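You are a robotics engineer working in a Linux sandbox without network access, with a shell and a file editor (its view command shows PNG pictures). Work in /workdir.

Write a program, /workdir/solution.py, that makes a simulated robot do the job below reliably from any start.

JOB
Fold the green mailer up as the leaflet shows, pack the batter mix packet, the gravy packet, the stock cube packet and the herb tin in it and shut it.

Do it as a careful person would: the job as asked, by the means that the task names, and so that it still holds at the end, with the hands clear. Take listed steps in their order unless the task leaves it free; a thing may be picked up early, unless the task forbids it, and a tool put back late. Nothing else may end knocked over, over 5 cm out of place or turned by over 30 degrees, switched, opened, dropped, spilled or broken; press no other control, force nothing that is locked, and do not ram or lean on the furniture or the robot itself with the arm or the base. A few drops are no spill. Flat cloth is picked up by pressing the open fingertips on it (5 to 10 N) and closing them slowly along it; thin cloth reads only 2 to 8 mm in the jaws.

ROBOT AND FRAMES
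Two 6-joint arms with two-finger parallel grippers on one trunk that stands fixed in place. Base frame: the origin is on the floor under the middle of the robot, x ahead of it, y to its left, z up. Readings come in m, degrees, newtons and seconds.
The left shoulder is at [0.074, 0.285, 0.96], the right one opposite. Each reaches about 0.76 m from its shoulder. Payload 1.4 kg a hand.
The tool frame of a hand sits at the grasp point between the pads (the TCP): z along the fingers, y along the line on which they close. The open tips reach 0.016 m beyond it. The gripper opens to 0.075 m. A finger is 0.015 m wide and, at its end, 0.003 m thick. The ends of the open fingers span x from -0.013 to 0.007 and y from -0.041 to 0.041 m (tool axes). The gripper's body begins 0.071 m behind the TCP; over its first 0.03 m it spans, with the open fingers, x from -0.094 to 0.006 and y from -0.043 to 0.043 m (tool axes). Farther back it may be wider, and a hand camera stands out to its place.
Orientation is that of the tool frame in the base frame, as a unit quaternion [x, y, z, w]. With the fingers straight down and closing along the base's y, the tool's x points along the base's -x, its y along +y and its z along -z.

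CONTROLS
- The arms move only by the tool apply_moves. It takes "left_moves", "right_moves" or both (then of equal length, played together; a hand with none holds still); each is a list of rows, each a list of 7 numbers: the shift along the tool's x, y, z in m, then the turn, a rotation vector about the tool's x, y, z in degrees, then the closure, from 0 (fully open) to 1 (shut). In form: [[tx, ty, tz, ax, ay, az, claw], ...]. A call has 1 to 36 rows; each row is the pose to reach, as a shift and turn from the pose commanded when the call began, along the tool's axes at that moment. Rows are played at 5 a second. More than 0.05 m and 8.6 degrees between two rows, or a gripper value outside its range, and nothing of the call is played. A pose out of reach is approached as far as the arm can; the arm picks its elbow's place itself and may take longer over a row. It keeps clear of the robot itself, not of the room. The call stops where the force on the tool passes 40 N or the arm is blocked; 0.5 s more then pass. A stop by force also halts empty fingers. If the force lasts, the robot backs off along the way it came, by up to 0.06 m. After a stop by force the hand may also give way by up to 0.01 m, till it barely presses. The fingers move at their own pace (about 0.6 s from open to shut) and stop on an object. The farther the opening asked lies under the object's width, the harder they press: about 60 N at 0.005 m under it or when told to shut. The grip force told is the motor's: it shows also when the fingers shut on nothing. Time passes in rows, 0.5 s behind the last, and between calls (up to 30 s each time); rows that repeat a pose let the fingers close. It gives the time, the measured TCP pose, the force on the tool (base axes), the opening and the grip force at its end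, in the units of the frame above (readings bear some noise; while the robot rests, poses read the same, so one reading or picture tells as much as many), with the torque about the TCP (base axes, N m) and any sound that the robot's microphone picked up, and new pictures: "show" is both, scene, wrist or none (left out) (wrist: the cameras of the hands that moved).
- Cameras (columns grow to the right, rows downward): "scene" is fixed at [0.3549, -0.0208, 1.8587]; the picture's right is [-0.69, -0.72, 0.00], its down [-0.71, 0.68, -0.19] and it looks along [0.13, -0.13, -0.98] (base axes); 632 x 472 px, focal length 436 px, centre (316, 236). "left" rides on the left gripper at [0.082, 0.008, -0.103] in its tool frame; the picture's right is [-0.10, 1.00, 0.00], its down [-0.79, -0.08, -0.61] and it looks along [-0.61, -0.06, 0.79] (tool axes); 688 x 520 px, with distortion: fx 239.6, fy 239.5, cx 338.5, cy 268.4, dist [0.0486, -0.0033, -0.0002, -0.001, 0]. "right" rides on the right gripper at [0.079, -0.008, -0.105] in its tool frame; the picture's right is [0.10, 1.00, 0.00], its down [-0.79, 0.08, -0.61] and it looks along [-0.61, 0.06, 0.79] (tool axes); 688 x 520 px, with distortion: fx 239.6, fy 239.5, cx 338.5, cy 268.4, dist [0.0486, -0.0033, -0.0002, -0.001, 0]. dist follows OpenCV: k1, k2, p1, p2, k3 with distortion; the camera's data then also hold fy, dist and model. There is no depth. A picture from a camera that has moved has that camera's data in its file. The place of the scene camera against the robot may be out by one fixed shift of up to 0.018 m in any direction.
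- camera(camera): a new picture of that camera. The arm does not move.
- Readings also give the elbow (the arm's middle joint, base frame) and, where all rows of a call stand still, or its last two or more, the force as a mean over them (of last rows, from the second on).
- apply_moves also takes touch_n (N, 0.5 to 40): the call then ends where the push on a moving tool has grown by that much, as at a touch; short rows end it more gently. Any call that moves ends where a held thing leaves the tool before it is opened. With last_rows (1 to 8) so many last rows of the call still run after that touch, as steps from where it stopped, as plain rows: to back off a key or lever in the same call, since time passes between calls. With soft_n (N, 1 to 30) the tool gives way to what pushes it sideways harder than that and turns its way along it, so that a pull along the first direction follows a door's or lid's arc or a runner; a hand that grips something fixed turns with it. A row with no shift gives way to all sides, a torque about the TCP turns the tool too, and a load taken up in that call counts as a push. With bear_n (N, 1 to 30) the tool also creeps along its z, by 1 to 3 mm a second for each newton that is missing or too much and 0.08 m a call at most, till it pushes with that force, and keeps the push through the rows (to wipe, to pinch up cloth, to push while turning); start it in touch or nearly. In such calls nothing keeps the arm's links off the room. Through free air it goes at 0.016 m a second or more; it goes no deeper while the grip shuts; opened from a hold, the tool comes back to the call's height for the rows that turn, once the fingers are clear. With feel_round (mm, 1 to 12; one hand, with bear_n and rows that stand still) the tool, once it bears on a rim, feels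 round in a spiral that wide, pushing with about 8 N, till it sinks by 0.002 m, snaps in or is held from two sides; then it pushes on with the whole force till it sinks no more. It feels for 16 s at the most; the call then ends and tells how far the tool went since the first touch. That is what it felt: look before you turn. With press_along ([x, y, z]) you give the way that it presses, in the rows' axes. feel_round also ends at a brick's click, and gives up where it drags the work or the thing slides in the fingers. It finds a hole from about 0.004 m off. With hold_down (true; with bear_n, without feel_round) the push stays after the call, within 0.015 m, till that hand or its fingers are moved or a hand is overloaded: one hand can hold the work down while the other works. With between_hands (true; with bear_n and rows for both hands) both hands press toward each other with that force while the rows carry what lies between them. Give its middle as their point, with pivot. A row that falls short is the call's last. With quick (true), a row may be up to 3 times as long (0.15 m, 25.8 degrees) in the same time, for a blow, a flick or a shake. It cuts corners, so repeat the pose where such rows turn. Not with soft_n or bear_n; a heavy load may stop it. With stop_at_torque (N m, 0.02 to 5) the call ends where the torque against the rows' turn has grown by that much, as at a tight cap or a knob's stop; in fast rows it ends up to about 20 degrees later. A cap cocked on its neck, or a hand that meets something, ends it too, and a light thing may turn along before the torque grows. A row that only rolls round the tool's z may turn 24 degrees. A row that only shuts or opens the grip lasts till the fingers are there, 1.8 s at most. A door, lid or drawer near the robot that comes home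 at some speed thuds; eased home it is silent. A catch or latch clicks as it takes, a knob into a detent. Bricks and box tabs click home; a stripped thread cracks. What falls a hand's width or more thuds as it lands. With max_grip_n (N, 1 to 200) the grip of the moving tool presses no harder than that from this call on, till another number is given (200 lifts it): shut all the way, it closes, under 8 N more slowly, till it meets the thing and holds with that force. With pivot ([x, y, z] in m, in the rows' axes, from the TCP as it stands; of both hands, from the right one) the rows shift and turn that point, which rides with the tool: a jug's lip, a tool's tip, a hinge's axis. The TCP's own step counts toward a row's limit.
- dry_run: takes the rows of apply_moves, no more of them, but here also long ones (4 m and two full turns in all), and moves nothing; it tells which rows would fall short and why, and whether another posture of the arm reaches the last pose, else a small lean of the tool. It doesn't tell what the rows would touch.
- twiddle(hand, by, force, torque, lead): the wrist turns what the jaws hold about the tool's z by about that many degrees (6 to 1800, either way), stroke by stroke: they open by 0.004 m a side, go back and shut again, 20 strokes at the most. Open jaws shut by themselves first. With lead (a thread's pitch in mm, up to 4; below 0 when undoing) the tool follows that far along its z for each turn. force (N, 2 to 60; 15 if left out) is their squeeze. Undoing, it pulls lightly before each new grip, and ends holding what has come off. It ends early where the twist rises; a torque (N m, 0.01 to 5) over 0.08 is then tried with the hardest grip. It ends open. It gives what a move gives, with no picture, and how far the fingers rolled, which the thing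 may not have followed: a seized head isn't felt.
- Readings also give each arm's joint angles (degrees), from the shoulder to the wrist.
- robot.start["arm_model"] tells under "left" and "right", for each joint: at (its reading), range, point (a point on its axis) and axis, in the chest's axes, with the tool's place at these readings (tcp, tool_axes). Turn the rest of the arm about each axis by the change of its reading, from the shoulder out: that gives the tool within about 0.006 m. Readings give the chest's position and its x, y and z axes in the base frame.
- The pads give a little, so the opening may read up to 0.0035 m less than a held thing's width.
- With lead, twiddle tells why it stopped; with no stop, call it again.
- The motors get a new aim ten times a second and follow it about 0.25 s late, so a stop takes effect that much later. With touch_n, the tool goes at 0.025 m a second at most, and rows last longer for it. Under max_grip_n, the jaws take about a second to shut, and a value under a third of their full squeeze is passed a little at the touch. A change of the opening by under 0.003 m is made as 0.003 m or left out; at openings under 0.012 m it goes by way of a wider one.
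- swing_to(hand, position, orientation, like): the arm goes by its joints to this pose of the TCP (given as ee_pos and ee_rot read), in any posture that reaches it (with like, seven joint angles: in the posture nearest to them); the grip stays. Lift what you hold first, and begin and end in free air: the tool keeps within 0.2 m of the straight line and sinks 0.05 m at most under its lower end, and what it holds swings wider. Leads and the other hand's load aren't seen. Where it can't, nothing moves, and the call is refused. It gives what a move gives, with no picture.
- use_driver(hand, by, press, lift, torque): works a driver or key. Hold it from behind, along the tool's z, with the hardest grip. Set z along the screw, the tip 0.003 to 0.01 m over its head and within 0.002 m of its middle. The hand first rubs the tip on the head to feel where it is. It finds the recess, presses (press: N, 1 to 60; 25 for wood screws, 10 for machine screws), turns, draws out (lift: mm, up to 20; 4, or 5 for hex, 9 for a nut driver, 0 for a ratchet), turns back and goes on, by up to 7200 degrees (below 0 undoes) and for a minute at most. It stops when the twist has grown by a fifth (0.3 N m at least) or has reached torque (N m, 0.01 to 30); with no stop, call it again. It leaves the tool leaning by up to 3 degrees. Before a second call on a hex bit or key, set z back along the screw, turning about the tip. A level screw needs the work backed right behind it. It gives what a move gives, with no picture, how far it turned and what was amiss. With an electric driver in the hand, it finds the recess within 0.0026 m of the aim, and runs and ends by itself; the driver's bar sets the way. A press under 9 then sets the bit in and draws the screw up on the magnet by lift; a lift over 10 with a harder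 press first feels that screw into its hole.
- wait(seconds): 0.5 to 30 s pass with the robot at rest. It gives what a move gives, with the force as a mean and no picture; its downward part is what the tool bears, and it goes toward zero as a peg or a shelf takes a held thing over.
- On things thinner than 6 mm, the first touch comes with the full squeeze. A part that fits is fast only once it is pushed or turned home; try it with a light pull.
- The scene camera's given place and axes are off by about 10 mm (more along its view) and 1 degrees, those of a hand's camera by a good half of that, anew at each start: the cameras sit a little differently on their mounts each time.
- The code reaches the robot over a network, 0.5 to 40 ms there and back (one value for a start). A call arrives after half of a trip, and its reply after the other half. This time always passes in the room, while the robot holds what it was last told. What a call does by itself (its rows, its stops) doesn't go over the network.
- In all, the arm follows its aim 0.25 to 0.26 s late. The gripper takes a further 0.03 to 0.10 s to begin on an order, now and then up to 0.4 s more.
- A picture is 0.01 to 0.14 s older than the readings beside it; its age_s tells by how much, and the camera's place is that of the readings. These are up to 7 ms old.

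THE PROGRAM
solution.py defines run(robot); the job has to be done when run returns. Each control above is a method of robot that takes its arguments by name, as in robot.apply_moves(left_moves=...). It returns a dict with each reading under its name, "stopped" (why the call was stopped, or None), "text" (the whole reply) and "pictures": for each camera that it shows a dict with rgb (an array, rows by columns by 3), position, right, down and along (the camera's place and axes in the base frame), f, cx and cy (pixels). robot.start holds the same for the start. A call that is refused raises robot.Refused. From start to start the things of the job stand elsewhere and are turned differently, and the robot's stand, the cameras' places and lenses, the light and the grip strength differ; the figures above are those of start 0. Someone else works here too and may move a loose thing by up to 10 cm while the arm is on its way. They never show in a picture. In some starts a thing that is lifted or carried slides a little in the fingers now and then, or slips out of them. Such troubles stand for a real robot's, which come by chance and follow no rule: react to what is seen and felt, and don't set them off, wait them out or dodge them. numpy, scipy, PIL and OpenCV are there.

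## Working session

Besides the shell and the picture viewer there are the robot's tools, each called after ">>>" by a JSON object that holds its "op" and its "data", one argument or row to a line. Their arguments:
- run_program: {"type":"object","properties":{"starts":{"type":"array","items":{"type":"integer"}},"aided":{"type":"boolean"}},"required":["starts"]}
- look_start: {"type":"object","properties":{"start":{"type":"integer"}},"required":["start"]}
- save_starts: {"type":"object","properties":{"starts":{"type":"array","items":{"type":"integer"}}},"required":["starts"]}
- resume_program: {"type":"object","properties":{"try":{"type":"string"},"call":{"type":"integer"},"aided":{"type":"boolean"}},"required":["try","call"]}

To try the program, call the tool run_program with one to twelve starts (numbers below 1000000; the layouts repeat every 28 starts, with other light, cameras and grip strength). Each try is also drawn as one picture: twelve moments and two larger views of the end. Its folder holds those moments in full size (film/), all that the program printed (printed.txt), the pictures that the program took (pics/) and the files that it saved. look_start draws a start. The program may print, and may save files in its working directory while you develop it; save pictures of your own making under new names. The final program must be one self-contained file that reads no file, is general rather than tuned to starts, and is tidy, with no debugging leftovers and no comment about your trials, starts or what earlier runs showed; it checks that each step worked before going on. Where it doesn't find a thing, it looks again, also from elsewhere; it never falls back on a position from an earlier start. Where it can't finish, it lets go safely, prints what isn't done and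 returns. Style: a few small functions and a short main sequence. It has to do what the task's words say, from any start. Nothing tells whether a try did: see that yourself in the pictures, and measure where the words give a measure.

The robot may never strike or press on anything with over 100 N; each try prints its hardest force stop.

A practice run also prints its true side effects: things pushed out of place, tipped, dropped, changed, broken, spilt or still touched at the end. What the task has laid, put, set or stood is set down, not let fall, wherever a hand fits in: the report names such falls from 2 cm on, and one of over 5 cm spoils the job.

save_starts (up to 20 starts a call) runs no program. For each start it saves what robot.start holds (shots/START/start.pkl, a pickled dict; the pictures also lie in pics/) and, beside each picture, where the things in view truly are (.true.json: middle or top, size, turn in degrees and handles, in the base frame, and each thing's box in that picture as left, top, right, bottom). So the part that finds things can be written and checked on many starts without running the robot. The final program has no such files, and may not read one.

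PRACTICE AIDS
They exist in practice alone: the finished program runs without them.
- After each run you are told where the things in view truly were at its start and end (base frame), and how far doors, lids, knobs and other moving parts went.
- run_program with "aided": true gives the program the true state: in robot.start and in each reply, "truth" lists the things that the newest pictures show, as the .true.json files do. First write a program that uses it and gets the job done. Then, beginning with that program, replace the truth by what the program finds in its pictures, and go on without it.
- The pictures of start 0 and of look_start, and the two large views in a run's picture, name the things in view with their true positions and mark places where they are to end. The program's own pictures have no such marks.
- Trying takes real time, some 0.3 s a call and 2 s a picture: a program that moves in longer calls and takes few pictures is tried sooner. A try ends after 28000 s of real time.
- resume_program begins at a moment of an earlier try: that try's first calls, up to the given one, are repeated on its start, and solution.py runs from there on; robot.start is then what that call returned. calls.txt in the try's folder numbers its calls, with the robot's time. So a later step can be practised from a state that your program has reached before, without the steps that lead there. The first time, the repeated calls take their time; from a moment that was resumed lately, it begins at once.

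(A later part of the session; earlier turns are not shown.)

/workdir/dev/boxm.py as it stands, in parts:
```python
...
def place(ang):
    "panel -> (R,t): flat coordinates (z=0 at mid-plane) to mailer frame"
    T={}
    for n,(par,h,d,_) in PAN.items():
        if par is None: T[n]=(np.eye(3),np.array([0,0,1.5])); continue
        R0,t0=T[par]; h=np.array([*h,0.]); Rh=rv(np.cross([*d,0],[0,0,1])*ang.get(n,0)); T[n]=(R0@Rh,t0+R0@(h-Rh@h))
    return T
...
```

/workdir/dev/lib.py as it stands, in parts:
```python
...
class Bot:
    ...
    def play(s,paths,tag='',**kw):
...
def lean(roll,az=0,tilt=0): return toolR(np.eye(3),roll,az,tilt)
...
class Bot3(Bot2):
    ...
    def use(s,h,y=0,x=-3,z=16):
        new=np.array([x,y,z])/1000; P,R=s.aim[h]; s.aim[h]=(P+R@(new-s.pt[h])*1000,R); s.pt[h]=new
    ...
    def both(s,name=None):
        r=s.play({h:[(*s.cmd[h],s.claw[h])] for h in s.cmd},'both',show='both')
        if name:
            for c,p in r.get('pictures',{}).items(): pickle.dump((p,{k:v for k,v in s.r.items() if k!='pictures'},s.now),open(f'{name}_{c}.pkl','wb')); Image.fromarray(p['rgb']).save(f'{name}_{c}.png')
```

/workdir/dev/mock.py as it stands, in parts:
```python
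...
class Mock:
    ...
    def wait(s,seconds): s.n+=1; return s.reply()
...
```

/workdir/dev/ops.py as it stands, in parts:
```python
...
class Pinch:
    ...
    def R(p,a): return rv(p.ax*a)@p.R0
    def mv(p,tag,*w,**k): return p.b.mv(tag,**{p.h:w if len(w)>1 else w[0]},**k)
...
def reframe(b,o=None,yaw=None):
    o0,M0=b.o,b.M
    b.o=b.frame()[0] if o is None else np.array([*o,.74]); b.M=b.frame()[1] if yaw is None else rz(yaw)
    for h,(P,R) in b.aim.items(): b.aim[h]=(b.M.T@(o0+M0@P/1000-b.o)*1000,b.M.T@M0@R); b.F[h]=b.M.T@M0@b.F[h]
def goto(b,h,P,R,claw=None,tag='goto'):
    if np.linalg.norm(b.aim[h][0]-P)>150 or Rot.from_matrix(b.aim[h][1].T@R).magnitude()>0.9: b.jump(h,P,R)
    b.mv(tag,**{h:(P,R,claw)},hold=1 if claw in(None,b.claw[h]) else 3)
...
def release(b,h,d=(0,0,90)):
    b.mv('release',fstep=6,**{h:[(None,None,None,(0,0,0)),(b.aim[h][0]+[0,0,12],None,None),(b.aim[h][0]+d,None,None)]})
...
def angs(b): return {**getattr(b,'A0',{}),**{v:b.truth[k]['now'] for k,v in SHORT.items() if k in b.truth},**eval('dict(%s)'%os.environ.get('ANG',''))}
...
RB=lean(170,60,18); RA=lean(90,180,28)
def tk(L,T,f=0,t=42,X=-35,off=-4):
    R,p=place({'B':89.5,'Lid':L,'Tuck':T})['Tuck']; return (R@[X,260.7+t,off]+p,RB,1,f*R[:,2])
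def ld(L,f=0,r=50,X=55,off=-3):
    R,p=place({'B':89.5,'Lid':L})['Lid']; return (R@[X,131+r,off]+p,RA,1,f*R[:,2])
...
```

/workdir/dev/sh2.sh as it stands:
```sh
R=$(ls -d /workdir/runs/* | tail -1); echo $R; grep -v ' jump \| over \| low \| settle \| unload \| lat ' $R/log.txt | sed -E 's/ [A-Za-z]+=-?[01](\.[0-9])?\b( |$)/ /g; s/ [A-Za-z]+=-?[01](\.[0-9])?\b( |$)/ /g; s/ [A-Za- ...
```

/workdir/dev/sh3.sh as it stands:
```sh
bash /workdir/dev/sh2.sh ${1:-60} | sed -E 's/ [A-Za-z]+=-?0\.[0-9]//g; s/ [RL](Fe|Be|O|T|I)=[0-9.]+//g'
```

```bash
cd /workdir; bash dev/sh3.sh | sed -E 's/ F=[0-9.]+//'
```

```text
/workdir/runs/084_start21
#532  | l(-54 94.1 283.4) e(1 1 3) F(0 -2 -1) g0 | M(0 0 2 y0 t0) B=89.3 LW=83.7 RW=88  
#534 open | r(65 -69.5 42.3) e(-3 -1 1) F(0 0 1) g30 | M(0 0 1 y0 t0) B=89.3 LW=83.7 RW=88  
#535 up | r(191 -52.0 116.4) e(1 -2 -4) F(0 0 -1) g0 | M(3 -1 1 y0 t0) B=89.3 LW=83.7 RW=87.9  
#536 both | l(-54 92.6 282.8) e(1 -1 2) F(1 -1 -1) g0 | r(192 -52.0 117.0) e(2 -2 -3) F(0 0 -2) g0 | M(3 -1 1 y0 t0) B=89.3 LW=83.7 RW=87.9  
   IK! left [-67.  81. 279.] 0.0 [-2. 29. 60. 89. 74. 88.]
   IK! left [-71.  77. 278.] 0.0009 [-4. 31. 58. 92. 71. 88.]
   IK! left [-74.  73. 277.] 0.0217 [-5. 33. 55. 92. 69. 88.]
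   IK! left [-74.  73. 277.] 0.0217 [-5. 33. 55. 92. 69. 88.]
   IK! left [-74.  73. 277.] 0.0217 [-5. 33. 55. 92. 69. 88.]
   IK! left [-74.  73. 277.] 0.0217 [-5. 33. 55. 92. 69. 88.]
#537 goto | l(-77 107.4 275.4) e(-3 35 -2) F(1 -3 -2) g45 | M(0 0 1 y0 t0) LW=83.7 RW=87.9  
   IK! left [-67.  72. 269.] 0.0069 [-4. 33. 59. 92. 69. 89.]
   IK! left [-61.  72. 260.] 0.0 [-3. 32. 61. 91. 69. 90.]
   IK! left [-54.  72. 251.] 0.0 [-2. 31. 64. 89. 69. 91.]
#540 down | l(-35 69.3 225.7) e(0 -2 0) F(0 1 -1) g45 | M(0 0 1 y0 t0) B=89.3 LW=83.7 RW=87.9  
#541 close | l(-35 70.1 225.9) e(0 -1 0) F(-1 1 0) g2 | M(0 1 1 y0 t0) B=89.4 LW=83.7 RW=87.9  
#546 lid22 | l(-36 4.6 211.5) e(-1 -4 -3) F(-1 1 7) g2 | M(2 -2 1 y1 t0) Lid=19.5 LW=83.7 RW=87.9  
#548 lid38 | l(-34 -31.3 191.6) e(1 -1 -1) F(-1 1 2) g2 | M(3 -4 2 y0 t0) Lid=33.4 Tuck=3 LW=86.4 RW=87.9  
#551 lid55 | l(-33 -59.9 164.2) e(2 3 6) F(-1 1 3) g2 | M(5 -4 2 y0 t0) Lid=47.9 Tuck=5.4 LW=88.1 RW=88.1  
#552 both | l(-33 -59.8 164.2) e(2 3 5) F(-1 1 2) g2 | r(189 -51.0 117.0) e(2 -2 -3) F(-1 -1 -2) g0 | M(5 -4 2 y0 t0) Lid=47.9 Tuck=5.6 LW=88.1 RW=88.1  
#553 back | l(-35 -13.0 202.5) e(0 3 0) F(1 -2 0) g2 | M(3 2 2 y0 t1) Lid=27.8 Tuck=2.2 LW=84.4 RW=88  
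#554 open | l(-35 -16.0 200.6) e(0 0 -2) F(0 -1 0) g37 | M(3 2 1 y0 t0) Lid=24.1 LW=84.1 RW=88  
#555 out | l(-53 -43.0 245.7) e(1 1 0) F(-1 0 0) g37 | M(3 1 1 y0 t0) Lid=24.3 LW=84 RW=88  
#556 both | l(-53 -43.9 245.3) e(1 0 -1) F(2 1 -1) g37 | r(189 -50.9 117.0) e(2 -2 -3) F(0 -1 -2) g0 | M(3 1 1 y0 t0) Lid=24.3 LW=84 RW=88  
#557 pre | l(-36 17.8 231.0) e(-1 -1 0) F(1 2 1) g0 | M(0 0 1 y0 t0) Lid=24.3 LW=84 RW=88  
#560 lid42 | l(-35 -44.4 197.8) e(0 0 1) F(0 2 1) g0 | M(-2 -7 10 y2 t7) Lid=31.1 LW=86 RW=88  
#562 lid58 | l(-36 -75.1 161.9) e(-1 1 1) F(-1 1 1) g0 | M(-1 -13 28 y2 t24) B=91.2 Lid=37.8 LW=87.2 RW=88  
#564 lid74 | l(-35 -97.7 116.8) e(0 -1 0) F(0 0 3) g0 | M(-2 -15 33 y2 t28) Lid=61.5 LW=88.4 RW=88.4  
#566 lid88 | l(-35 -106.9 74.5) e(0 -2 -2) F(1 -1 2) g0 | M(-2 -23 44 y2 t40) Lid=82.8 LW=88.9 RW=88.9  
#567 both | l(-35 -106.0 74.4) e(0 -2 -2) F(-1 0 2) g0 | r(186 -51.9 117.0) e(2 -2 -3) F(-1 -1 -1) g0 B=91.2 Lid=83 RW=88.9  
#574 land | r(72 8.5 41.9) e(17 -9 -29) F(1 -1 1) g0 B=91 Lid=43.2 RW=88.1  
#578 tuck20 | l(-41 -103.0 58.2) e(-6 1 -5) F(-1 -1 0) g0 | r(65 12.2 43.5) e(10 -5 -28) F(0 -1 0) g0 B=91 Lid=43.2 RW=88.1  
#580 tuck45 | l(-30 -83.1 59.5) e(5 14 8) F(-1 -2 1) g0 | r(59 13.7 50.6) e(4 -4 -22) F(0 -1 -1) g0 B=91 Lid=43.2 RW=88.1  
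#581 tuck60 | l(-24 -70.2 66.6) e(11 20 15) F(0 -2 0) g0 | r(56 13.6 56.2) e(1 -4 -19) F(-1 0 -1) g0 B=91 Lid=43.2 RW=88.1  
#585 tuck88 | l(-33 -74.8 81.2) e(2 -1 0) F(0 0 -1) g0 | r(54 18.2 78.3) e(-1 -4 -10) F(-1 0 -2) g0 B=91 Lid=43.2 RW=88.1  
#587 tuck96 | l(-35 -65.7 97.6) e(0 0 0) F(0 -1 0) g0 | r(55 26.1 90.1) e(0 0 -5) F(1 -1 0) g0 B=91 Lid=43.2 RW=88.1  
#589 tuck116 | l(-34 -44.1 98.0) e(1 7 4) F(0 -1 1) g0 | r(56 25.4 91.8) e(1 -1 -4) F(-1 -1 -1) g0 B=91 Lid=43.2 RW=88.1  
#590 both | l(-34 -43.6 98.1) e(1 7 4) F(0 -1 0) g0 | r(56 25.4 91.8) e(1 -1 -4) F(-1 1 0) g0 | M(-69 65 68 y17 t90) B=91 Lid=43.2 RW=88.1  
#594 enter | l(-32 -55.7 75.6) e(3 5 2) F(-1 0 3) g0 | r(58 16.8 70.6) e(3 -3 -12) F(-2 3 -1) g0 | M(-69 66 68 y17 t90) B=91.1 Lid=43.7 RW=88  
#595 both | l(-32 -55.7 75.6) e(3 5 2) F(-1 0 3) g0 | r(58 17.1 70.6) e(3 -3 -12) F(-2 2 -1) g0 | M(-69 66 68 y17 t90) B=91.1 Lid=43.7 RW=88  
#596 off | l(-37 -76.6 86.3) e(-2 4 3) F(-2 1 0) g0 | M(-69 66 68 y17 t90) B=91.1 Lid=43.7 RW=88  
#597 off | l(-65 -81.6 153.8) e(0 -1 1) F(0 -1 -1) g0 | M(-69 66 68 y17 t90) B=91.1 Lid=43.7 RW=88  
#598 both | l(-65 -83.0 153.5) e(0 -3 0) F(0 0 -1) g0 | r(58 17.1 70.6) e(3 -3 -12) F(-2 3 1) g0 | M(-69 66 68 y17 t90) B=91.1 Lid=43.7 LW=87.8 RW=88  
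#601 down | r(57 22.2 59.3) e(2 5 -10) F(-1 0 -1) g0 | M(-69 66 68 y17 t90) B=91.1 Lid=43.7 LW=87.8 RW=88  
#602 both | l(-65 -83.0 153.5) e(0 -3 0) F(0 0 -1) g0 | r(57 21.9 59.3) e(2 5 -10) F(0 1 0) g0 | M(-69 66 68 y17 t90) B=91.1 Lid=43.7 LW=87.8 RW=88  
```

```bash
cd /workdir; sed -i 's/def ld(L,f=0,r=50,X=55,off=-3)/def ld(L,f=0,r=65,X=55,off=-3)/' dev/ops.py; cat >> dev/ops.py <<'EOF'
def lid_take(b,L=48):
    h='left'; b.use('right',0)
    b.mv('over',right=(ld(L,off=-30)[0]+[25,0,10],RA,1)); b.mv('land',step=8,track=2,cap=1,fstep=3,right=[ld(L),ld(L+3,4)])
    b.mv('unload',hold=0,fstep=4,left=(None,None,None,(0,0,0))); b.play({h:[(*b.cmd[h],.4)]*3},'open'); P,R=b.aim[h]
    b.mv('out',left=(P-R[:,2]*45,None,None)); b.both()
    b.mv('lid',step=6,track=2,right=[ld(62,5),ld(75,5),ld(88,6)])
    b.mv('pre',left=[(tk(88,0,off=-70)[0],RB,1),tk(88,0,off=-12)]); b.both('c1')
def tuck_in(b):
    for W in(((88,0,2,12),(88,10,8,13),(88,20,12,13)),((87,30,12,12),(86,45,9,9)),((83,60,7,6),),((76,75,6,4),(67,88,6,3)),((59,96,6,2),),((58,106,6,2),(58,116,6,2))):
        b.mv(f'tuck{W[-1][1]}',step=6,track=2,hold=0,cap=4,fstep=2.5,left=[tk(L,T,f) for L,T,f,g in W],right=[ld(L,g) for L,T,f,g in W])
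    b.both('c2')
    b.mv('enter',step=4,track=2,cap=3,left=[tk(64,114,6),tk(72,108,5,t=34)],right=[ld(64,4),ld(74,6)]); b.both('c3')
    b.mv('off',fstep=3,left=(b.aim['left'][0]+[0,-20,10],None,None,(0,0,0)))
    b.mv('off',left=(b.aim['left'][0]+[-30,0,70],None,None)); b.both('c4')
    b.mv('down',step=4,track=2,right=[ld(82,8),ld(90,10)]); b.both()
EOF
cat > solution.py <<'EOF'
import sys,time; sys.path.insert(0,'/workdir/dev')
from ops import *
@guard
def run(robot):
    b=Bot3(robot,'/workdir/runs/084_start21/st/552.pkl'); b.A0=dict(F=90); reframe(b)
    lid_take(b)
    if angs(b)["Lid"]<75 and not os.environ.get("ANG"): return
    reframe(b); tuck_in(b); b.mv(fstep=3,right=ld(90,20)); b.both(); release(b,'right',(60,0,80)); b.both('c5')
EOF
ANG=Lid=5 python3 dev/mock.py 21 /workdir/runs/084_start21/st/r552.pkl; grep -A1 'IK!\|EXC\|GAP\|PLAT' /tmp/mock/log.txt | cut -c1-150 | head -20
```

```text
mock done 50 calls 49 s
```

>>> {"op": "resume_program", "data": {
  "try": "084_start21",
  "call": 552,
  "aided": true
}}

```text
start 21: the program ran to its end; ended at 857 s after 57 calls; force stops 2, the hardest at 50 N; side effects: kit box flap is still touched; picture: runs/085_start21/film.png
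truly, at the start (base frame, m): green mailer middle [0.414, 0.092, 0.741], turned -101.0 degrees; batter mix packet middle [0.533, -0.244, 0.755], turned -33.0 degrees; green mailer inside top [0.418, 0.091, 0.743], turned -101.0 degrees; gravy packet middle [0.489, -0.304, 0.754], turned -38.0 degrees; stock cube packet middle [0.445, -0.363, 0.753], turned -34.0 degrees; herb tin middle [0.401, -0.423, 0.754], turned -39.0 degrees; green mailer right front ear middle [0.291, -0.021, 0.741], turned to -0.0 degrees (shut 90.0, open 0.0); green mailer front wall middle [0.317, 0.112, 0.741], turned to 0.0 degrees (shut 90.0, open 0.0); green mailer right outer wall middle [0.386, -0.046, 0.741], turned to 0.0 degrees (shut 90.0, open 0.0); green mailer right wall top middle [0.378, -0.081, 0.741], turned to 0.0 degrees (shut 90.0, open 0.0); green mailer right inner wall middle [0.371, -0.116, 0.741], turned to 0.0 degrees (shut 90.0, open 0.0); green mailer right back ear middle [0.483, -0.06, 0.741], turned to 0.0 degrees (shut 90.0, open 0.0); small steel tray middle [0.469, -0.331, 0.746], turned -36.0 degrees; green mailer left front ear middle [0.345, 0.243, 0.741], turned to -0.0 degrees (shut 90.0, open 0.0); green mailer back wall middle [0.511, 0.072, 0.741], turned to -0.0 degrees (shut 90.0, open 0.0); green mailer left outer wall middle [0.442, 0.23, 0.741], turned to 0.0 degrees (shut 90.0, open 0.0)
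truly, at the end (base frame, m): green mailer middle [0.276, 0.173, 0.743], turned -105.0 degrees; batter mix packet middle [0.533, -0.244, 0.755], turned -33.0 degrees; green mailer inside top [0.28, 0.172, 0.745], turned -105.0 degrees; gravy packet middle [0.489, -0.304, 0.754], turned -38.0 degrees; stock cube packet middle [0.445, -0.363, 0.753], turned -34.0 degrees; herb tin middle [0.401, -0.423, 0.754], turned -39.0 degrees; green mailer tuck flap middle [0.237, 0.18, 0.922], turned to -34.4 degrees (shut 90.0, open 0.0); green mailer lid middle [0.291, 0.167, 0.851], turned to 47.9 degrees (shut 90.0, open 0.0); green mailer left lid wing middle [0.301, 0.266, 0.835], turned to 88.1 degrees (shut 90.0, open 0.0); green mailer right lid wing middle [0.249, 0.077, 0.832], turned to 88.1 degrees (shut 90.0, open 0.0); green mailer right wall top middle [0.248, 0.07, 0.807], turned to 81.6 degrees (shut 90.0, open 0.0); green mailer left wall top middle [0.303, 0.273, 0.811], turned to 82.5 degrees (shut 90.0, open 0.0); green mailer front wall middle [0.212, 0.19, 0.775], turned to 90.6 degrees (shut 90.0, open 0.0); green mailer right outer wall middle [0.247, 0.068, 0.774], turned to 89.6 degrees (shut 90.0, open 0.0); green mailer right inner wall middle [0.249, 0.074, 0.776], turned to 97.7 degrees (shut 90.0, open 0.0); green mailer left inner wall middle [0.303, 0.27, 0.779], turned to 96.8 degrees (shut 90.0, open 0.0)
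truly, parts that move: green mailer right front ear turns from 90 (shut) to 0 (open) degrees: -0 at the start, -0 to 89.6 on the way, 89.6 at the end; green mailer front wall turns from 90 (shut) to 0 (open) degrees: 0 at the start, 0 to 91.2 on the way, 90.6 at the end; green mailer right outer wall turns from 90 (shut) to 0 (open) degrees: 0 at the start, 0 to 89.6 on the way, 89.6 at the end; green mailer right wall top turns from 90 (shut) to 0 (open) degrees: 0 at the start, 0 to 81.6 on the way, 81.6 at the end; green mailer right inner wall turns from 90 (shut) to 0 (open) degrees: 0 at the start, 0 to 97.7 on the way, 97.7 at the end; green mailer right back ear turns from 90 (shut) to 0 (open) degrees: 0 at the start, 0 to 89.6 on the way, 89.6 at the end; green mailer left front ear turns from 90 (shut) to 0 (open) degrees: -0 at the start, -0 to -0 on the way, -0 at the end; green mailer back wall turns from 90 (shut) to 0 (open) degrees: -0 at the start, -0 to 91.2 on the way, 91 at the end
```

```bash
cd /workdir; bash dev/sh3.sh | sed -E 's/ (F|LW|RW|B)=[0-9.]+//g'
```

```text
/workdir/runs/085_start21
#558 land | r(54 21.4 109.4) e(-1 3 0) F(-3 5 4) g0 | M(0 1 2 y0 t0) Lid=51.3  
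#560 open | l(-39 -58.7 161.2) e(1 0 2) F(0 1 0) g45 | M(7 -36 1 y-11 t0) Lid=39.8  
#561 out | l(-56 -90.4 186.8) e(-1 3 4) F(0 0 0) g45 | M(-11 -61 1 y3 t0) Lid=31.1  
#562 both | l(-56 -92.2 184.3) e(-1 1 1) F(1 1 -1) g45 | r(60 -1.5 101.7) e(5 -20 -8) F(0 1 0) g0 | M(-11 -61 1 y3 t0) Lid=31.9  
#567 lid | r(58 4.5 61.1) e(3 2 -11) F(-1 1 1) g0 | M(-10 -73 1 y-2 t0) Lid=31.2  
#568 pre | l(-29 -110.6 87.7) e(6 -7 2) F(-1 -3 4) g2 | M(13 -54 1 y-9 t0) Lid=79 Tuck=-64.7  
#569 both | l(-29 -110.5 87.6) e(6 -7 2) F(-2 -2 4) g2 | r(59 12.3 60.2) e(4 10 -12) F(0 2 1) g0 | M(13 -54 1 y-9 t0) Lid=79 Tuck=-64.7  
   PLATFORM! left [-37. -87.  80.] 0.009
   PLATFORM! left [-36. -91.  80.] 0.005
   PLATFORM! left [-36. -96.  79.] 0.002
   PLATFORM! left [ -35. -100.   78.] -0.001
#577 tuck20 | l(-39 -109.8 62.2) e(-4 -6 -1) F(-6 -9 20) g2 | r(69 4.5 51.5) e(14 2 -20) F(1 5 0) g0 | M(7 -57 1 y-12 t0) Lid=90.4 Tuck=-75.2  
#578 tuck45 | l(-36 -108.3 63.1) e(0 0 0) F(-2 -1 4) g2 | r(71 8.7 50.7) e(0 0 0) F(1 1 0) g0 | M(8 -54 1 y-11 t0) Lid=90.3 Tuck=-75.2 STOP stopped in row 2 (left hand): the force on the tool 
#581 tuck60 | l(-31 -98.3 64.1) e(0 0 0) F(-4 -3 8) g2 | r(78 18.4 50.5) e(0 0 0) F(1 1 0) g0 | M(14 -45 1 y-12 t0) Lid=90.4 Tuck=-74.7 STOP stopped in row 2 (left hand): the force on the tool passed 
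#587 tuck88 | l(-41 -45.5 90.0) e(-6 28 9) F(-1 1 1) g2 | r(52 -9.3 100.0) e(-3 -18 5) F(1 -1 0) g0 | M(-6 14 5 y-5 t2) Lid=79.6 Tuck=-58.8  
#589 tuck96 | l(-36 -56.7 98.4) e(-1 9 1) F(-1 0 0) g2 | r(51 14.2 107.8) e(-4 1 5) F(0 0 0) g0 | M(2 -1 3 y-8 t1) Lid=74.5 Tuck=-57.9  
#591 tuck116 | l(-31 -44.1 98.5) e(4 7 4) F(1 -1 1) g2 | r(53 16.1 107.2) e(-2 2 4) F(1 -1 0) g0 | M(11 10 2 y-10 t0) Lid=73.9 Tuck=-56.9  
#592 both | l(-31 -44.0 98.6) e(4 7 4) F(0 -3 2) g2 | r(53 16.1 107.2) e(-2 2 4) F(0 -1 0) g0 | M(11 10 1 y-10 t0) Lid=73.9 Tuck=-56.8  
#596 enter | l(-31 -43.1 79.0) e(4 17 6) F(0 0 1) g2 | r(63 -0.0 78.4) e(8 -6 -9) F(2 0 5) g0 | M(10 16 1 y-9 t0) Lid=82.7 Tuck=-63.7  
#597 both | l(-31 -43.1 79.0) e(4 17 6) F(-2 0 2) g2 | r(63 -0.0 78.4) e(8 -6 -9) F(2 -1 4) g0 | M(10 16 1 y-9 t0) Lid=82.7 Tuck=-63.7  
#598 off | l(-38 -59.5 87.2) e(-3 21 4) F(-1 4 0) g2 | M(-2 2 4 y-5 t1) Lid=79.5 Tuck=-61.3  
#599 off | l(-66 -79.2 148.3) e(-1 1 -5) F(1 -1 1) g2 | M(-35 -51 5 y-8 t2) Lid=48.7 Tuck=-34.6  
#600 both | l(-66 -81.6 148.1) e(-1 -1 -5) F(0 1 0) g2 | r(52 1.9 77.2) e(-3 -4 -10) F(0 -1 2) g0 | M(-34 -54 4 y-8 t1) Lid=48.6 Tuck=-34.8  
#604 down | r(55 6.2 68.2) e(0 4 -1) F(0 1 8) g0 | M(-34 -55 4 y-8 t1) Lid=48.3 Tuck=-34.6  
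#605 both | l(-66 -82.1 148.2) e(-1 -2 -5) F(-1 0 0) g2 | r(55 5.9 68.2) e(0 4 -1) F(-1 0 8) g0 | M(-34 -55 4 y-8 t1) Lid=48.3 Tuck=-34.6  
#606  | r(59 0.9 62.4) e(4 -1 -7) F(-1 0 21) g0 | M(-34 -55 4 y-8 t1) Lid=48.1 Tuck=-34.4  
#607 both | l(-66 -82.1 148.2) e(-1 -2 -5) F(0 0 0) g2 | r(59 0.8 62.4) e(4 -1 -7) F(0 1 21) g0 | M(-33 -55 3 y-8 t1) Lid=48 Tuck=-34.4  
#608 release | r(113 3.7 151.4) e(-2 2 2) F(-2 1 0) g0 | M(-33 -55 3 y-8 t1) Lid=47.9 Tuck=-34.4  
#609 both | l(-66 -82.5 148.3) e(-1 -2 -5) F(0 0 0) g2 | r(114 3.3 151.3) e(-1 1 2) F(-2 2 0) g0 | M(-33 -55 3 y-8 t1) Lid=47.9 Tuck=-34.4  
```

```bash
cd /workdir; cat >> dev/ops.py <<'EOF'
def tk2(L,T,f=0,t=42,X=35,off=-4,dz=0):
    R,p=place({'B':90,'Lid':L,'Tuck':T})['Tuck']; return (R@[X,260.7+t,off]+p,lean(100,35,28),1,f*R[:,2]+[0,0,dz])
def hold_top(b,N=18,Y=25):
    h='right'; b.use(h,0); R=lean(90,175,35)
    goto(b,h,(160,Y,110),R,1); b.mv('over',step=10,track=3,right=((108,Y,78),R,1))
    b.mv('land',step=4,track=2,cap=2,right=[((105,Y,68),R,1),(None,None,None,(0,0,-3))]); b.mv('hold',fstep=4,hold=2,keep=True,right=(None,None,None,(0,0,-N)))
def shut2(b):
    h='left'; b.use(h,0); P,R=tk2(-7,0)[:2]
    b.mv('pre',step=20,track=3,left=[(P+[-30,0,35],R,1),tk2(-7,0)])
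    for A in((0,8,16),(24,32),(42,52,62),(72,80,88)): b.mv(f'lid{A[-1]}',step=14,track=2,hold=0,left=[tk2(a,3,np.interp(a,[0,20,50],[0,2,1])) for a in A])
    b.both()
    if angs(b)["Lid"]<75 and not os.environ.get("ANG"): return
    for W in(((88,10,6),(88,20,10)),((87,30,10),(86,45,8)),((83,60,6),),((76,75,5),(67,88,5)),((59,96,5),),((58,106,5),(58,116,5))):
        b.mv(f'tuck{W[-1][1]}',step=6,track=2,hold=0,cap=4,fstep=2.5,left=[tk2(*w) for w in W])
    b.both('c2')
    b.mv('enter',step=4,track=2,cap=3,left=[tk2(64,114,5,dz=-1),tk2(72,108,5,t=34,dz=-2)]); b.both('c3')
    b.mv('off',fstep=3,left=(b.aim['left'][0]+[0,-25,5],None,None,(0,0,0)))
    b.mv('off',left=(b.aim['left'][0]+[-30,0,70],None,None)); b.both('c4')
EOF
cat > solution.py <<'EOF'
import sys,time; sys.path.insert(0,'/workdir/dev')
from ops import *
@guard
def run(robot):
    b=Bot3(robot,'/workdir/runs/084_start21/st/536.pkl'); b.A0=dict(F=90); reframe(b)
    hold_top(b); b.both('h0'); shut2(b)
EOF
ANG=Lid=5 python3 dev/mock.py 21 /workdir/runs/084_start21/st/r536.pkl; grep -A1 'IK!\|EXC\|GAP\|PLAT' /tmp/mock/log.txt | cut -c1-150 | head -20
```

```text
mock done 53 calls 50 s
   PLATFORM! left [  35. -102.   98.] 0.009
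   PLATFORM! left [  35. -104.   86.] -0.003
   PLATFORM cmd! left [  35. -104.   86.]
   PLATFORM! left [  35. -105.   74.] -0.015
   PLATFORM cmd! left [  35. -105.   74.]
#565 lid88 | l(35 -104.3 73.6) e(0 1 0) r(0 0 0) F(1 -1 -1) g0 | M(0 0 1 y0 t0) F=89.7 B=89.3 Lid=-1.1 Tuck=-1.1 LW=83.7 RW=87.9 RBe=89.6 RO=89.6 RT=8
--
   PLATFORM! left [  35. -105.   72.] -0.017
   PLATFORM cmd! left [  35. -105.   72.]
   PLATFORM! left [  35. -105.   70.] -0.018
   PLATFORM cmd! left [  35. -105.   70.]
   PLATFORM! left [  35. -105.   69.] -0.02
   PLATFORM cmd! left [  35. -105.   69.]
   PLATFORM! left [  35. -105.   65.] -0.024
   PLATFORM cmd! left [  35. -105.   65.]
   PLATFORM! left [  35. -104.   61.] -0.027
   PLATFORM cmd! left [  35. -104.   61.]
#569 tuck20 | l(29 -97.6 58.1) e(-6 7 -3) r(1 2 1) F(1 -1 -1) g0 | M(0 0 1 y0 t0) F=89.7 B=89.3 Lid=-1.1 Tuck=-1.1 LW=83.7 RW=87.9 RBe=89.6 RO=89.6 RT
   PLATFORM! left [  35. -102.   57.] -0.032
   PLATFORM cmd! left [  35. -102.   57.]
```

```bash
cd /workdir; sed -i 's/+p,lean(100,35,28),1,f\*R/+p,lean(140,35,np.interp(p[2],[70,190],[8,28])),1,f*R/' dev/ops.py; ANG=Lid=5 python3 dev/mock.py 21 /workdir/runs/084_start21/st/r536.pkl; grep -A1 'IK!\|EXC\|GAP\|PLAT' /tmp/mock/log.txt | cut -c1-100 | head -20
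```

```text
mock done 51 calls 48 s
   IK! left [-22.  93. 275.] 0.0 [ 8. 34. 51. 88. 83. 74.]
   IK! left [-13.  92. 274.] 0.0 [ 9. 37. 45. 92. 83. 71.]
   IK! left [ -4.  92. 272.] 0.0199 [11. 42. 38. 92. 83. 68.]
   IK! left [  5.  91. 271.] 0.0573 [12. 48. 26. 92. 84. 65.]
   IK! left [ 15.  91. 259.] 0.0281 [13. 46. 33. 92. 84. 67.]
   IK! left [ 25.  91. 248.] 0.0075 [15. 45. 38. 92. 84. 68.]
   IK! left [ 35.  91. 236.] 0.0 [16. 44. 41. 91. 84. 69.]
   IK! left [ 35.  91. 236.] 0.0 [16. 44. 41. 91. 84. 69.]
#549 pre | l(38 102.1 241.9) e(3 11 6) r(3 -1 0) F(1 -1 -1) g0 | M(0 0 1 y0 t0) F=89.7 B=89.3 Lid=-1
   IK! left [ 35.  80. 237.] 0.0 [16. 41. 48. 88. 84. 70.]
#552 lid16 | l(32 8.1 230.9) e(-3 -13 -1) r(-3 1 0) F(1 -1 -1) g0 | M(0 0 1 y0 t0) F=89.7 B=89.3 Lid
--
   PLATFORM! left [  35. -103.   59.] 0.009
   PLATFORM! left [  35. -102.   57.] 0.004
   PLATFORM! left [  35. -100.   54.] 0.003
   PLATFORM! left [ 35. -97.  51.] 0.002
#569 tuck45 | l(40 -74.5 57.8) e(5 23 7) r(4 -1 1) F(1 -1 -1) g0 | M(0 0 1 y0 t0) F=89.7 B=89.3 Lid=
   PLATFORM! left [ 35. -94.  51.] 0.005
   PLATFORM! left [ 35. -91.  51.] 0.008
#570 tuck60 | l(39 -83.4 56.0) e(4 7 5) r(1 -1 0) F(1 -1 -1) g0 | M(0 0 1 y0 t0) F=89.7 B=89.3 Lid=-
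```

```bash
cd /workdir; sed -i 's/+p,lean(140,35,np.interp(p\[2\],\[70,190\],\[8,28\]))/+p,lean(140,65,np.interp(L,[0,50,85],[32,10,0]))/' dev/ops.py; ANG=Lid=5 python3 dev/mock.py 21 /workdir/runs/084_start21/st/r536.pkl; grep -A1 'IK!\|EXC\|GAP\|PLAT' /tmp/mock/log.txt | cut -c1-100 | head -8
```

```text
mock done 51 calls 47 s
```

>>> {"op": "resume_program", "data": {
  "try": "084_start21",
  "call": 536,
  "aided": true
}}

```text
start 21: the program ran to its end; ended at 829 s after 51 calls; force stops 0; side effects: kit box flap is still touched; kit box right roll is still touched; picture: runs/086_start21/film.png
truly, at the start (base frame, m): green mailer middle [0.414, 0.092, 0.741], turned -101.0 degrees; batter mix packet middle [0.533, -0.244, 0.755], turned -33.0 degrees; green mailer inside top [0.418, 0.091, 0.743], turned -101.0 degrees; gravy packet middle [0.489, -0.304, 0.754], turned -38.0 degrees; stock cube packet middle [0.445, -0.363, 0.753], turned -34.0 degrees; herb tin middle [0.401, -0.423, 0.754], turned -39.0 degrees; green mailer right front ear middle [0.291, -0.021, 0.741], turned to -0.0 degrees (shut 90.0, open 0.0); green mailer front wall middle [0.317, 0.112, 0.741], turned to 0.0 degrees (shut 90.0, open 0.0); green mailer right outer wall middle [0.386, -0.046, 0.741], turned to 0.0 degrees (shut 90.0, open 0.0); green mailer right wall top middle [0.378, -0.081, 0.741], turned to 0.0 degrees (shut 90.0, open 0.0); green mailer right inner wall middle [0.371, -0.116, 0.741], turned to 0.0 degrees (shut 90.0, open 0.0); green mailer right back ear middle [0.483, -0.06, 0.741], turned to 0.0 degrees (shut 90.0, open 0.0); small steel tray middle [0.469, -0.331, 0.746], turned -36.0 degrees; green mailer left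 front ear middle [0.345, 0.243, 0.741], turned to -0.0 degrees (shut 90.0, open 0.0); green mailer back wall middle [0.511, 0.072, 0.741], turned to -0.0 degrees (shut 90.0, open 0.0); green mailer left outer wall middle [0.442, 0.23, 0.741], turned to 0.0 degrees (shut 90.0, open 0.0)
truly, at the end (base frame, m): green mailer middle [0.386, 0.154, 0.741], turned -88.0 degrees; batter mix packet middle [0.533, -0.244, 0.755], turned -33.0 degrees; gravy packet middle [0.489, -0.304, 0.754], turned -38.0 degrees; stock cube packet middle [0.445, -0.363, 0.753], turned -34.0 degrees; herb tin middle [0.401, -0.423, 0.754], turned -39.0 degrees; green mailer right wall top middle [0.389, 0.049, 0.807], turned to 81.6 degrees (shut 90.0, open 0.0); green mailer right lid wing middle [0.384, 0.056, 0.82], turned to 88.7 degrees (shut 90.0, open 0.0); green mailer tuck flap middle [0.312, 0.152, 0.881], turned to 16.0 degrees (shut 90.0, open 0.0); green mailer right outer wall middle [0.389, 0.045, 0.774], turned to 90.0 degrees (shut 90.0, open 0.0); green mailer right inner wall middle [0.389, 0.052, 0.775], turned to 97.7 degrees (shut 90.0, open 0.0); green mailer lid middle [0.396, 0.154, 0.84], turned to 57.8 degrees (shut 90.0, open 0.0); green mailer back wall middle [0.452, 0.155, 0.774], turned to 91.2 degrees (shut 90.0, open 0.0); green mailer front wall middle [0.32, 0.152, 0.774], turned to 90.6 degrees (shut 90.0, open 0.0); green mailer left lid wing middle [0.379, 0.251, 0.82], turned to 88.3 degrees (shut 90.0, open 0.0); green mailer left wall top middle [0.383, 0.259, 0.807], turned to 82.4 degrees (shut 90.0, open 0.0); green mailer left front ear middle [0.347, 0.258, 0.772], turned to 89.6 degrees (shut 90.0, open 0.0)
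truly, parts that move: green mailer right front ear turns from 90 (shut) to 0 (open) degrees: -0 at the start, -0 to 89.6 on the way, 89.6 at the end; green mailer front wall turns from 90 (shut) to 0 (open) degrees: 0 at the start, 0 to 91.2 on the way, 90.6 at the end; green mailer right outer wall turns from 90 (shut) to 0 (open) degrees: 0 at the start, 0 to 90 on the way, 90 at the end; green mailer right wall top turns from 90 (shut) to 0 (open) degrees: 0 at the start, 0 to 81.6 on the way, 81.6 at the end; green mailer right inner wall turns from 90 (shut) to 0 (open) degrees: 0 at the start, 0 to 97.7 on the way, 97.7 at the end; green mailer right back ear turns from 90 (shut) to 0 (open) degrees: 0 at the start, 0 to 89.6 on the way, 89.6 at the end; green mailer left front ear turns from 90 (shut) to 0 (open) degrees: -0 at the start, -0 to 89.6 on the way, 89.6 at the end; green mailer back wall turns from 90 (shut) to 0 (open) degrees: -0 at the start, -0 to 91.2 on the way, 91.2 at the end
```

```bash
cd /workdir; bash dev/sh3.sh | sed -E 's/ (F|LW|RW|B)=[0-9.]+//g'
```

```text
/workdir/runs/086_start21
#537 goto | r(162 22.5 105.8) e(2 -2 -4) F(0 -3 1) g0 | M(0 0 1 y0 t0)  
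#543 land | r(106 25.6 68.8) e(1 1 1) F(2 -1 5) g0 | M(0 0 1 y0 t0)  
#544 hold | r(108 23.8 64.1) e(3 -1 -4) F(1 1 20) g0 | M(0 0 1 y0 t0)  
#545 both | l(-57 93.8 283.0) e(1 -1 2) F(0 -1 -1) g0 | r(108 23.8 64.1) e(3 -1 -4) F(1 0 18) g0 | M(0 0 1 y0 t0)  
#549 pre | l(34 94.1 235.8) e(-1 3 0) F(0 0 1) g0 | M(0 0 1 y0 t0)  
#552 lid16 | l(35 16.7 229.7) e(0 -4 -2) F(1 5 1) g0 | M(0 0 1 y0 t0) Lid=17.6 Tuck=4  
#554 lid32 | l(33 -21.2 211.5) e(-2 2 -1) F(0 4 0) g0 | M(0 0 1 y0 t0) Lid=30.9 Tuck=4  
#559 lid62 | l(36 -84.9 149.2) e(1 0 1) F(0 0 2) g0 | M(0 0 2 y0 t0) Lid=60.3 Tuck=3.9  
#563 lid88 | l(36 -106.3 73.3) e(1 -1 0) F(0 1 2) g0 | M(0 0 1 y0 t0) Lid=86.4 Tuck=3.9  
#564 both | l(36 -106.3 73.2) e(1 -1 -1) F(1 -1 2) g0 | r(108 23.8 64.0) e(3 -1 -4) F(1 0 20) g0 | M(0 0 1 y0 t0) Lid=86.4 Tuck=3.9  
#567 tuck20 | l(35 -103.1 60.8) e(0 1 -1) F(-1 -4 8) g0 | M(0 0 1 y0 t0) Lid=87.8 Tuck=17.5  
#569 tuck45 | l(36 -97.0 51.4) e(1 0 1) F(-1 -7 5) g0 | M(0 0 1 y0 t0) Lid=87.5 Tuck=35.8  
#570 tuck60 | l(36 -96.8 50.9) e(1 -6 0) F(0 -7 3) g0 | M(0 0 1 y0 t0) Lid=87.4 Tuck=36.7  
#574 tuck88 | l(35 -57.9 81.0) e(0 16 1) F(0 1 0) g0 | M(-1 1 1 y0 t0) Lid=84.6 Tuck=16.2  
#576 tuck96 | l(35 -63.8 97.2) e(0 2 1) F(0 0 0) g0 | M(-1 1 1 y0 t0) Lid=76.2 Tuck=16.2  
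#578 tuck116 | l(38 -53.6 96.3) e(3 -2 3) F(-1 -2 0) g0 | M(-1 1 1 y0 t0) Lid=76.9 Tuck=16.1  
#579 both | l(38 -52.2 96.5) e(3 0 3) F(0 -2 1) g0 | r(108 24.0 63.9) e(3 -1 -4) F(1 0 21) g0 | M(-1 1 1 y0 t0) Lid=76.8 Tuck=16.1  
#583 enter | l(39 -52.4 74.6) e(4 8 2) F(0 0 2) g0 | M(-1 1 1 y0 t0) Lid=86.4 Tuck=16.1  
#584 both | l(39 -52.5 74.5) e(4 8 2) F(0 0 2) g0 | r(108 24.0 63.9) e(3 -1 -4) F(1 -1 20) g0 | M(-1 1 1 y0 t0) Lid=86.4 Tuck=16.1  
#585 off | l(39 -75.0 80.3) e(4 11 3) F(0 2 0) g0 | M(-1 1 1 y0 t0) Lid=83.2 Tuck=16  
#586 off | l(7 -88.0 147.5) e(2 -2 0) F(0 0 -1) g0 | M(-1 1 1 y0 t0) Lid=57.8 Tuck=16  
#587 both | l(7 -88.3 147.4) e(2 -2 0) F(1 0 -1) g0 | r(107 24.0 63.9) e(2 -1 -4) F(1 -1 21) g0 | M(-1 1 1 y0 t0) Lid=57.8 Tuck=16  
```

```bash
cd /workdir; cat >> dev/ops.py <<'EOF'
def shut3(b):
    for W in(((87.7,47,7),(87,57,7)),((86,66,7),(84,76,7)),((78,84,6),(72,89,6)),((65,94,5),(59,98,5)),((58,106,5),(58,116,5))):
        b.mv(f'tuck{W[-1][1]}',step=6,track=2,hold=0,cap=4,fstep=2.5,left=[tk2(*w) for w in W])
    b.both('c2')
    b.mv('enter',step=4,track=2,cap=3,verbose=True,left=[tk2(64,114,5,dz=-1),tk2(72,108,5,t=34,dz=-2)]); b.both('c3')
    b.mv('off',fstep=3,left=(b.aim['left'][0]+[0,-25,5],None,None,(0,0,0)))
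    b.mv('off',left=(b.aim['left'][0]+[-30,0,70],None,None)); b.both('c4')
    R=lean(180,0,10)
    b.mv('over',left=((-5,-40,135),R,1)); b.mv('down',step=6,track=3,left=[((-5,-45,85),R,1,(0,0,-2))]); b.mv('down',step=5,track=3,left=[((-5,-45,68),R,1,(0,0,-3))])
    for f in(8,16): b.mv('press',fstep=3,keep=True,left=(None,None,None,(0,0,-f)))
    release(b,'left',(-120,0,90)); release(b,'right',(80,-20,60)); b.both('c5'); b.wait(20); b.both()
EOF
cat > solution.py <<'EOF'
import sys,time; sys.path.insert(0,'/workdir/dev')
from ops import *
@guard
def run(robot):
    b=Bot3(robot,'/workdir/runs/086_start21/st/569.pkl'); shut3(b)
EOF
ANG=Lid=5 python3 dev/mock.py 21 /workdir/runs/086_start21/st/r569.pkl; grep -A1 'IK!\|EXC\|GAP\|PLAT' /tmp/mock/log.txt | cut -c1-100 | head -8
```

```text
mock done 34 calls 35 s
```

>>> {"op": "resume_program", "data": {
  "try": "086_start21",
  "call": 569,
  "aided": true
}}

```text
start 21: the program ran to its end; ended at 870 s after 34 calls; force stops 0; side effects: none; picture: runs/087_start21/film.png
truly, at the start (base frame, m): green mailer middle [0.414, 0.092, 0.741], turned -101.0 degrees; batter mix packet middle [0.533, -0.244, 0.755], turned -33.0 degrees; green mailer inside top [0.418, 0.091, 0.743], turned -101.0 degrees; gravy packet middle [0.489, -0.304, 0.754], turned -38.0 degrees; stock cube packet middle [0.445, -0.363, 0.753], turned -34.0 degrees; herb tin middle [0.401, -0.423, 0.754], turned -39.0 degrees; green mailer right front ear middle [0.291, -0.021, 0.741], turned to -0.0 degrees (shut 90.0, open 0.0); green mailer front wall middle [0.317, 0.112, 0.741], turned to 0.0 degrees (shut 90.0, open 0.0); green mailer right outer wall middle [0.386, -0.046, 0.741], turned to 0.0 degrees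 (shut 90.0, open 0.0); green mailer right wall top middle [0.378, -0.081, 0.741], turned to 0.0 degrees (shut 90.0, open 0.0); green mailer right inner wall middle [0.371, -0.116, 0.741], turned to 0.0 degrees (shut 90.0, open 0.0); green mailer right back ear middle [0.483, -0.06, 0.741], turned to 0.0 degrees (shut 90.0, open 0.0); small steel tray middle [0.469, -0.331, 0.746], turned -36.0 degrees; green mailer left front ear middle [0.345, 0.243, 0.741], turned to -0.0 degrees (shut 90.0, open 0.0); green mailer back wall middle [0.511, 0.072, 0.741], turned to -0.0 degrees (shut 90.0, open 0.0); green mailer left outer wall middle [0.442, 0.23, 0.741], turned to 0.0 degrees (shut 90.0, open 0.0)
truly, at the end (base frame, m): green mailer middle [0.396, 0.156, 0.741], turned -93.0 degrees; batter mix packet middle [0.533, -0.244, 0.755], turned -33.0 degrees; gravy packet middle [0.489, -0.304, 0.754], turned -38.0 degrees; stock cube packet middle [0.445, -0.363, 0.753], turned -34.0 degrees; herb tin middle [0.401, -0.423, 0.754], turned -39.0 degrees; green mailer right lid wing middle [0.388, 0.059, 0.821], turned to 88.3 degrees (shut 90.0, open 0.0); green mailer right wall top middle [0.391, 0.051, 0.807], turned to 81.6 degrees (shut 90.0, open 0.0); green mailer left lid wing middle [0.397, 0.254, 0.821], turned to 88.3 degrees (shut 90.0, open 0.0); green mailer tuck flap middle [0.323, 0.16, 0.882], turned to 19.5 degrees (shut 90.0, open 0.0); green mailer left wall top middle [0.401, 0.261, 0.807], turned to 82.4 degrees (shut 90.0, open 0.0); green mailer right outer wall middle [0.391, 0.048, 0.774], turned to 89.6 degrees (shut 90.0, open 0.0); green mailer right inner wall middle [0.391, 0.055, 0.775], turned to 97.7 degrees (shut 90.0, open 0.0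); green mailer left inner wall middle [0.401, 0.257, 0.775], turned to 96.9 degrees (shut 90.0, open 0.0); green mailer left outer wall middle [0.401, 0.265, 0.774], turned to 89.6 degrees (shut 90.0, open 0.0); green mailer lid middle [0.406, 0.156, 0.841], turned to 56.6 degrees (shut 90.0, open 0.0); green mailer front wall middle [0.33, 0.159, 0.774], turned to 90.7 degrees (shut 90.0, open 0.0)
truly, parts that move: green mailer right front ear turns from 90 (shut) to 0 (open) degrees: -0 at the start, -0 to 89.7 on the way, 89.7 at the end; green mailer front wall turns from 90 (shut) to 0 (open) degrees: 0 at the start, 0 to 91.2 on the way, 90.7 at the end; green mailer right outer wall turns from 90 (shut) to 0 (open) degrees: 0 at the start, 0 to 90.4 on the way, 89.6 at the end; green mailer right wall top turns from 90 (shut) to 0 (open) degrees: 0 at the start, 0 to 81.6 on the way, 81.6 at the end; green mailer right inner wall turns from 90 (shut) to 0 (open) degrees: 0 at the start, 0 to 97.7 on the way, 97.7 at the end; green mailer right back ear turns from 90 (shut) to 0 (open) degrees: 0 at the start, 0 to 89.6 on the way, 89.6 at the end; green mailer left front ear turns from 90 (shut) to 0 (open) degrees: -0 at the start, -0 to 89.6 on the way, 89.6 at the end; green mailer back wall turns from 90 (shut) to 0 (open) degrees: -0 at the start, -0 to 91.2 on the way, 91.2 at the end
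```

```bash
cd /workdir; bash dev/sh3.sh | sed -E 's/ (LW|RW)=[0-9.]+//g'
```

```text
/workdir/runs/087_start21
#571 tuck57 | l(36 -93.3 47.2) e(1 -2 6) F(-1 -8 10) g0 | M(0 0 1 y0 t0) F=91.2 B=91.2 Lid=87 Tuck=45.5  
#572 tuck76 | l(37 -91.8 42.8) e(2 -11 1) F(0 -10 8) g0 | M(0 0 1 y0 t0) F=91.2 B=91.2 Lid=86.7 Tuck=52.1  
#575 tuck89 | l(31 -70.7 64.1) e(-4 4 -4) F(-1 -4 1) g0 | M(-2 11 1 y-5 t0) F=91.2 B=89.9 Lid=88.2 Tuck=36  
#578 tuck98 | l(39 -52.0 97.0) e(4 13 1) F(1 0 0) g0 | M(-2 11 1 y-5 t0) F=90.7 B=91 Lid=76.4 Tuck=25.6  
#580 tuck116 | l(38 -51.4 96.4) e(3 0 3) F(0 -1 1) g0 | M(-2 11 1 y-5 t0) F=90.7 B=91 Lid=76.6 Tuck=25.6  
#581 both | l(38 -51.0 96.4) e(3 1 3) F(-1 -2 0) g0 | r(107 25.6 63.7) e(2 1 -4) F(1 0 19) g0 | M(-2 11 1 y-5 t0) F=90.7 B=91 Lid=76.6 Tuck=25.6  
#582 enter | l(37 -52.5 88.6) e(2 1 1) F(0 -2 1) g0 | M(-2 11 1 y-5 t0) F=90.6 B=91 Lid=80.2 Tuck=25.6  
#583 enter | l(38 -52.2 82.7) e(3 3 2) F(-1 -1 2) g0 | M(-2 11 1 y-5 t0) F=90.6 B=91 Lid=83 Tuck=25.6  
#584 enter | l(38 -53.7 75.8) e(3 5 1) F(0 -1 0) g0 | M(-2 11 1 y-5 t0) F=90.6 B=91.2 Lid=85.9 Tuck=25.6  
#585 enter | l(38 -54.5 72.3) e(3 6 0) F(0 1 2) g0 | M(-2 11 1 y-5 t0) F=90.6 B=91.2 Lid=87.6 Tuck=25.6  
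#586 both | l(38 -54.5 72.3) e(3 6 0) F(-1 0 2) g0 | r(107 25.6 63.7) e(2 1 -4) F(1 -1 20) g0 | M(-3 11 1 y-5 t0) F=90.6 B=91.2 Lid=87.6 Tuck=25.6  
#587 off | l(36 -81.4 78.3) e(1 4 1) F(1 2 0) g0 | M(-3 11 1 y-5 t0) F=90.6 B=91.2 Lid=81.6 Tuck=24.8  
#588 off | l(3 -87.3 145.2) e(-2 -1 -2) F(1 0 -1) g0 | M(-3 11 1 y-5 t0) F=90.6 B=91.2 Lid=56.9 Tuck=24.8  
#589 both | l(2 -88.2 145.2) e(-3 -2 -2) F(0 0 0) g0 | r(107 25.6 63.7) e(2 1 -4) F(0 -1 19) g0 | M(-3 11 1 y-5 t0) F=90.6 B=91.1 Lid=56.9 Tuck=24.8  
#594 down | l(-4 -44.8 83.7) e(1 0 -1) F(-1 0 2) g0 | M(-3 11 1 y-5 t0) F=90.6 B=91.1 Lid=81.8 Tuck=24.9  
#596 down | l(-5 -45.4 71.1) e(0 0 3) F(0 -1 6) g0 | M(-3 11 1 y-5 t0) F=90.6 Lid=87.6 Tuck=23.7  
#597 press | l(-6 -45.2 70.2) e(-1 0 2) F(-2 -3 16) g0 | M(-3 11 1 y-5 t0) F=90.5 Lid=87.8 Tuck=18.8  
#598 press | l(-6 -45.6 69.6) e(-1 -1 2) F(-3 -2 23) g0 | M(-3 11 1 y-5 t0) F=90.5 Lid=87.9 Tuck=15.6  
#599 release | l(-124 -47.8 157.1) e(1 -3 -1) F(0 1 -1) g0 | M(-3 11 1 y-5 t0) F=90.7 B=91.2 Lid=56.6 Tuck=19.5  
#600 release | r(186 5.6 128.4) e(1 1 0) F(-1 3 -1) g0 | M(-3 11 1 y-5 t0) Lid=56.6 Tuck=19.5  
#601 both | l(-124 -48.6 156.9) e(1 -4 -1) F(0 0 -1) g0 | r(186 5.1 128.3) e(1 0 0) F(0 2 -1) g0 | M(-3 11 1 y-5 t0) F=90.7 Lid=56.6 Tuck=19.5  
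#602 wait | l(-124 -48.6 156.9) e(1 -4 -1) F(1 1 -1) g0 | r(186 5.0 128.3) e(1 0 0) F(0 2 0) g0 | M(-3 11 1 y-5 t0) F=90.7 Lid=56.6 Tuck=19.5  
#603 both | l(-124 -48.6 156.9) e(1 -4 -1) F(1 0 -1) g0 | r(186 5.0 128.3) e(1 0 0) F(0 2 0) g0 | M(-3 11 1 y-5 t0) F=90.7 Lid=56.6 Tuck=19.5  
```

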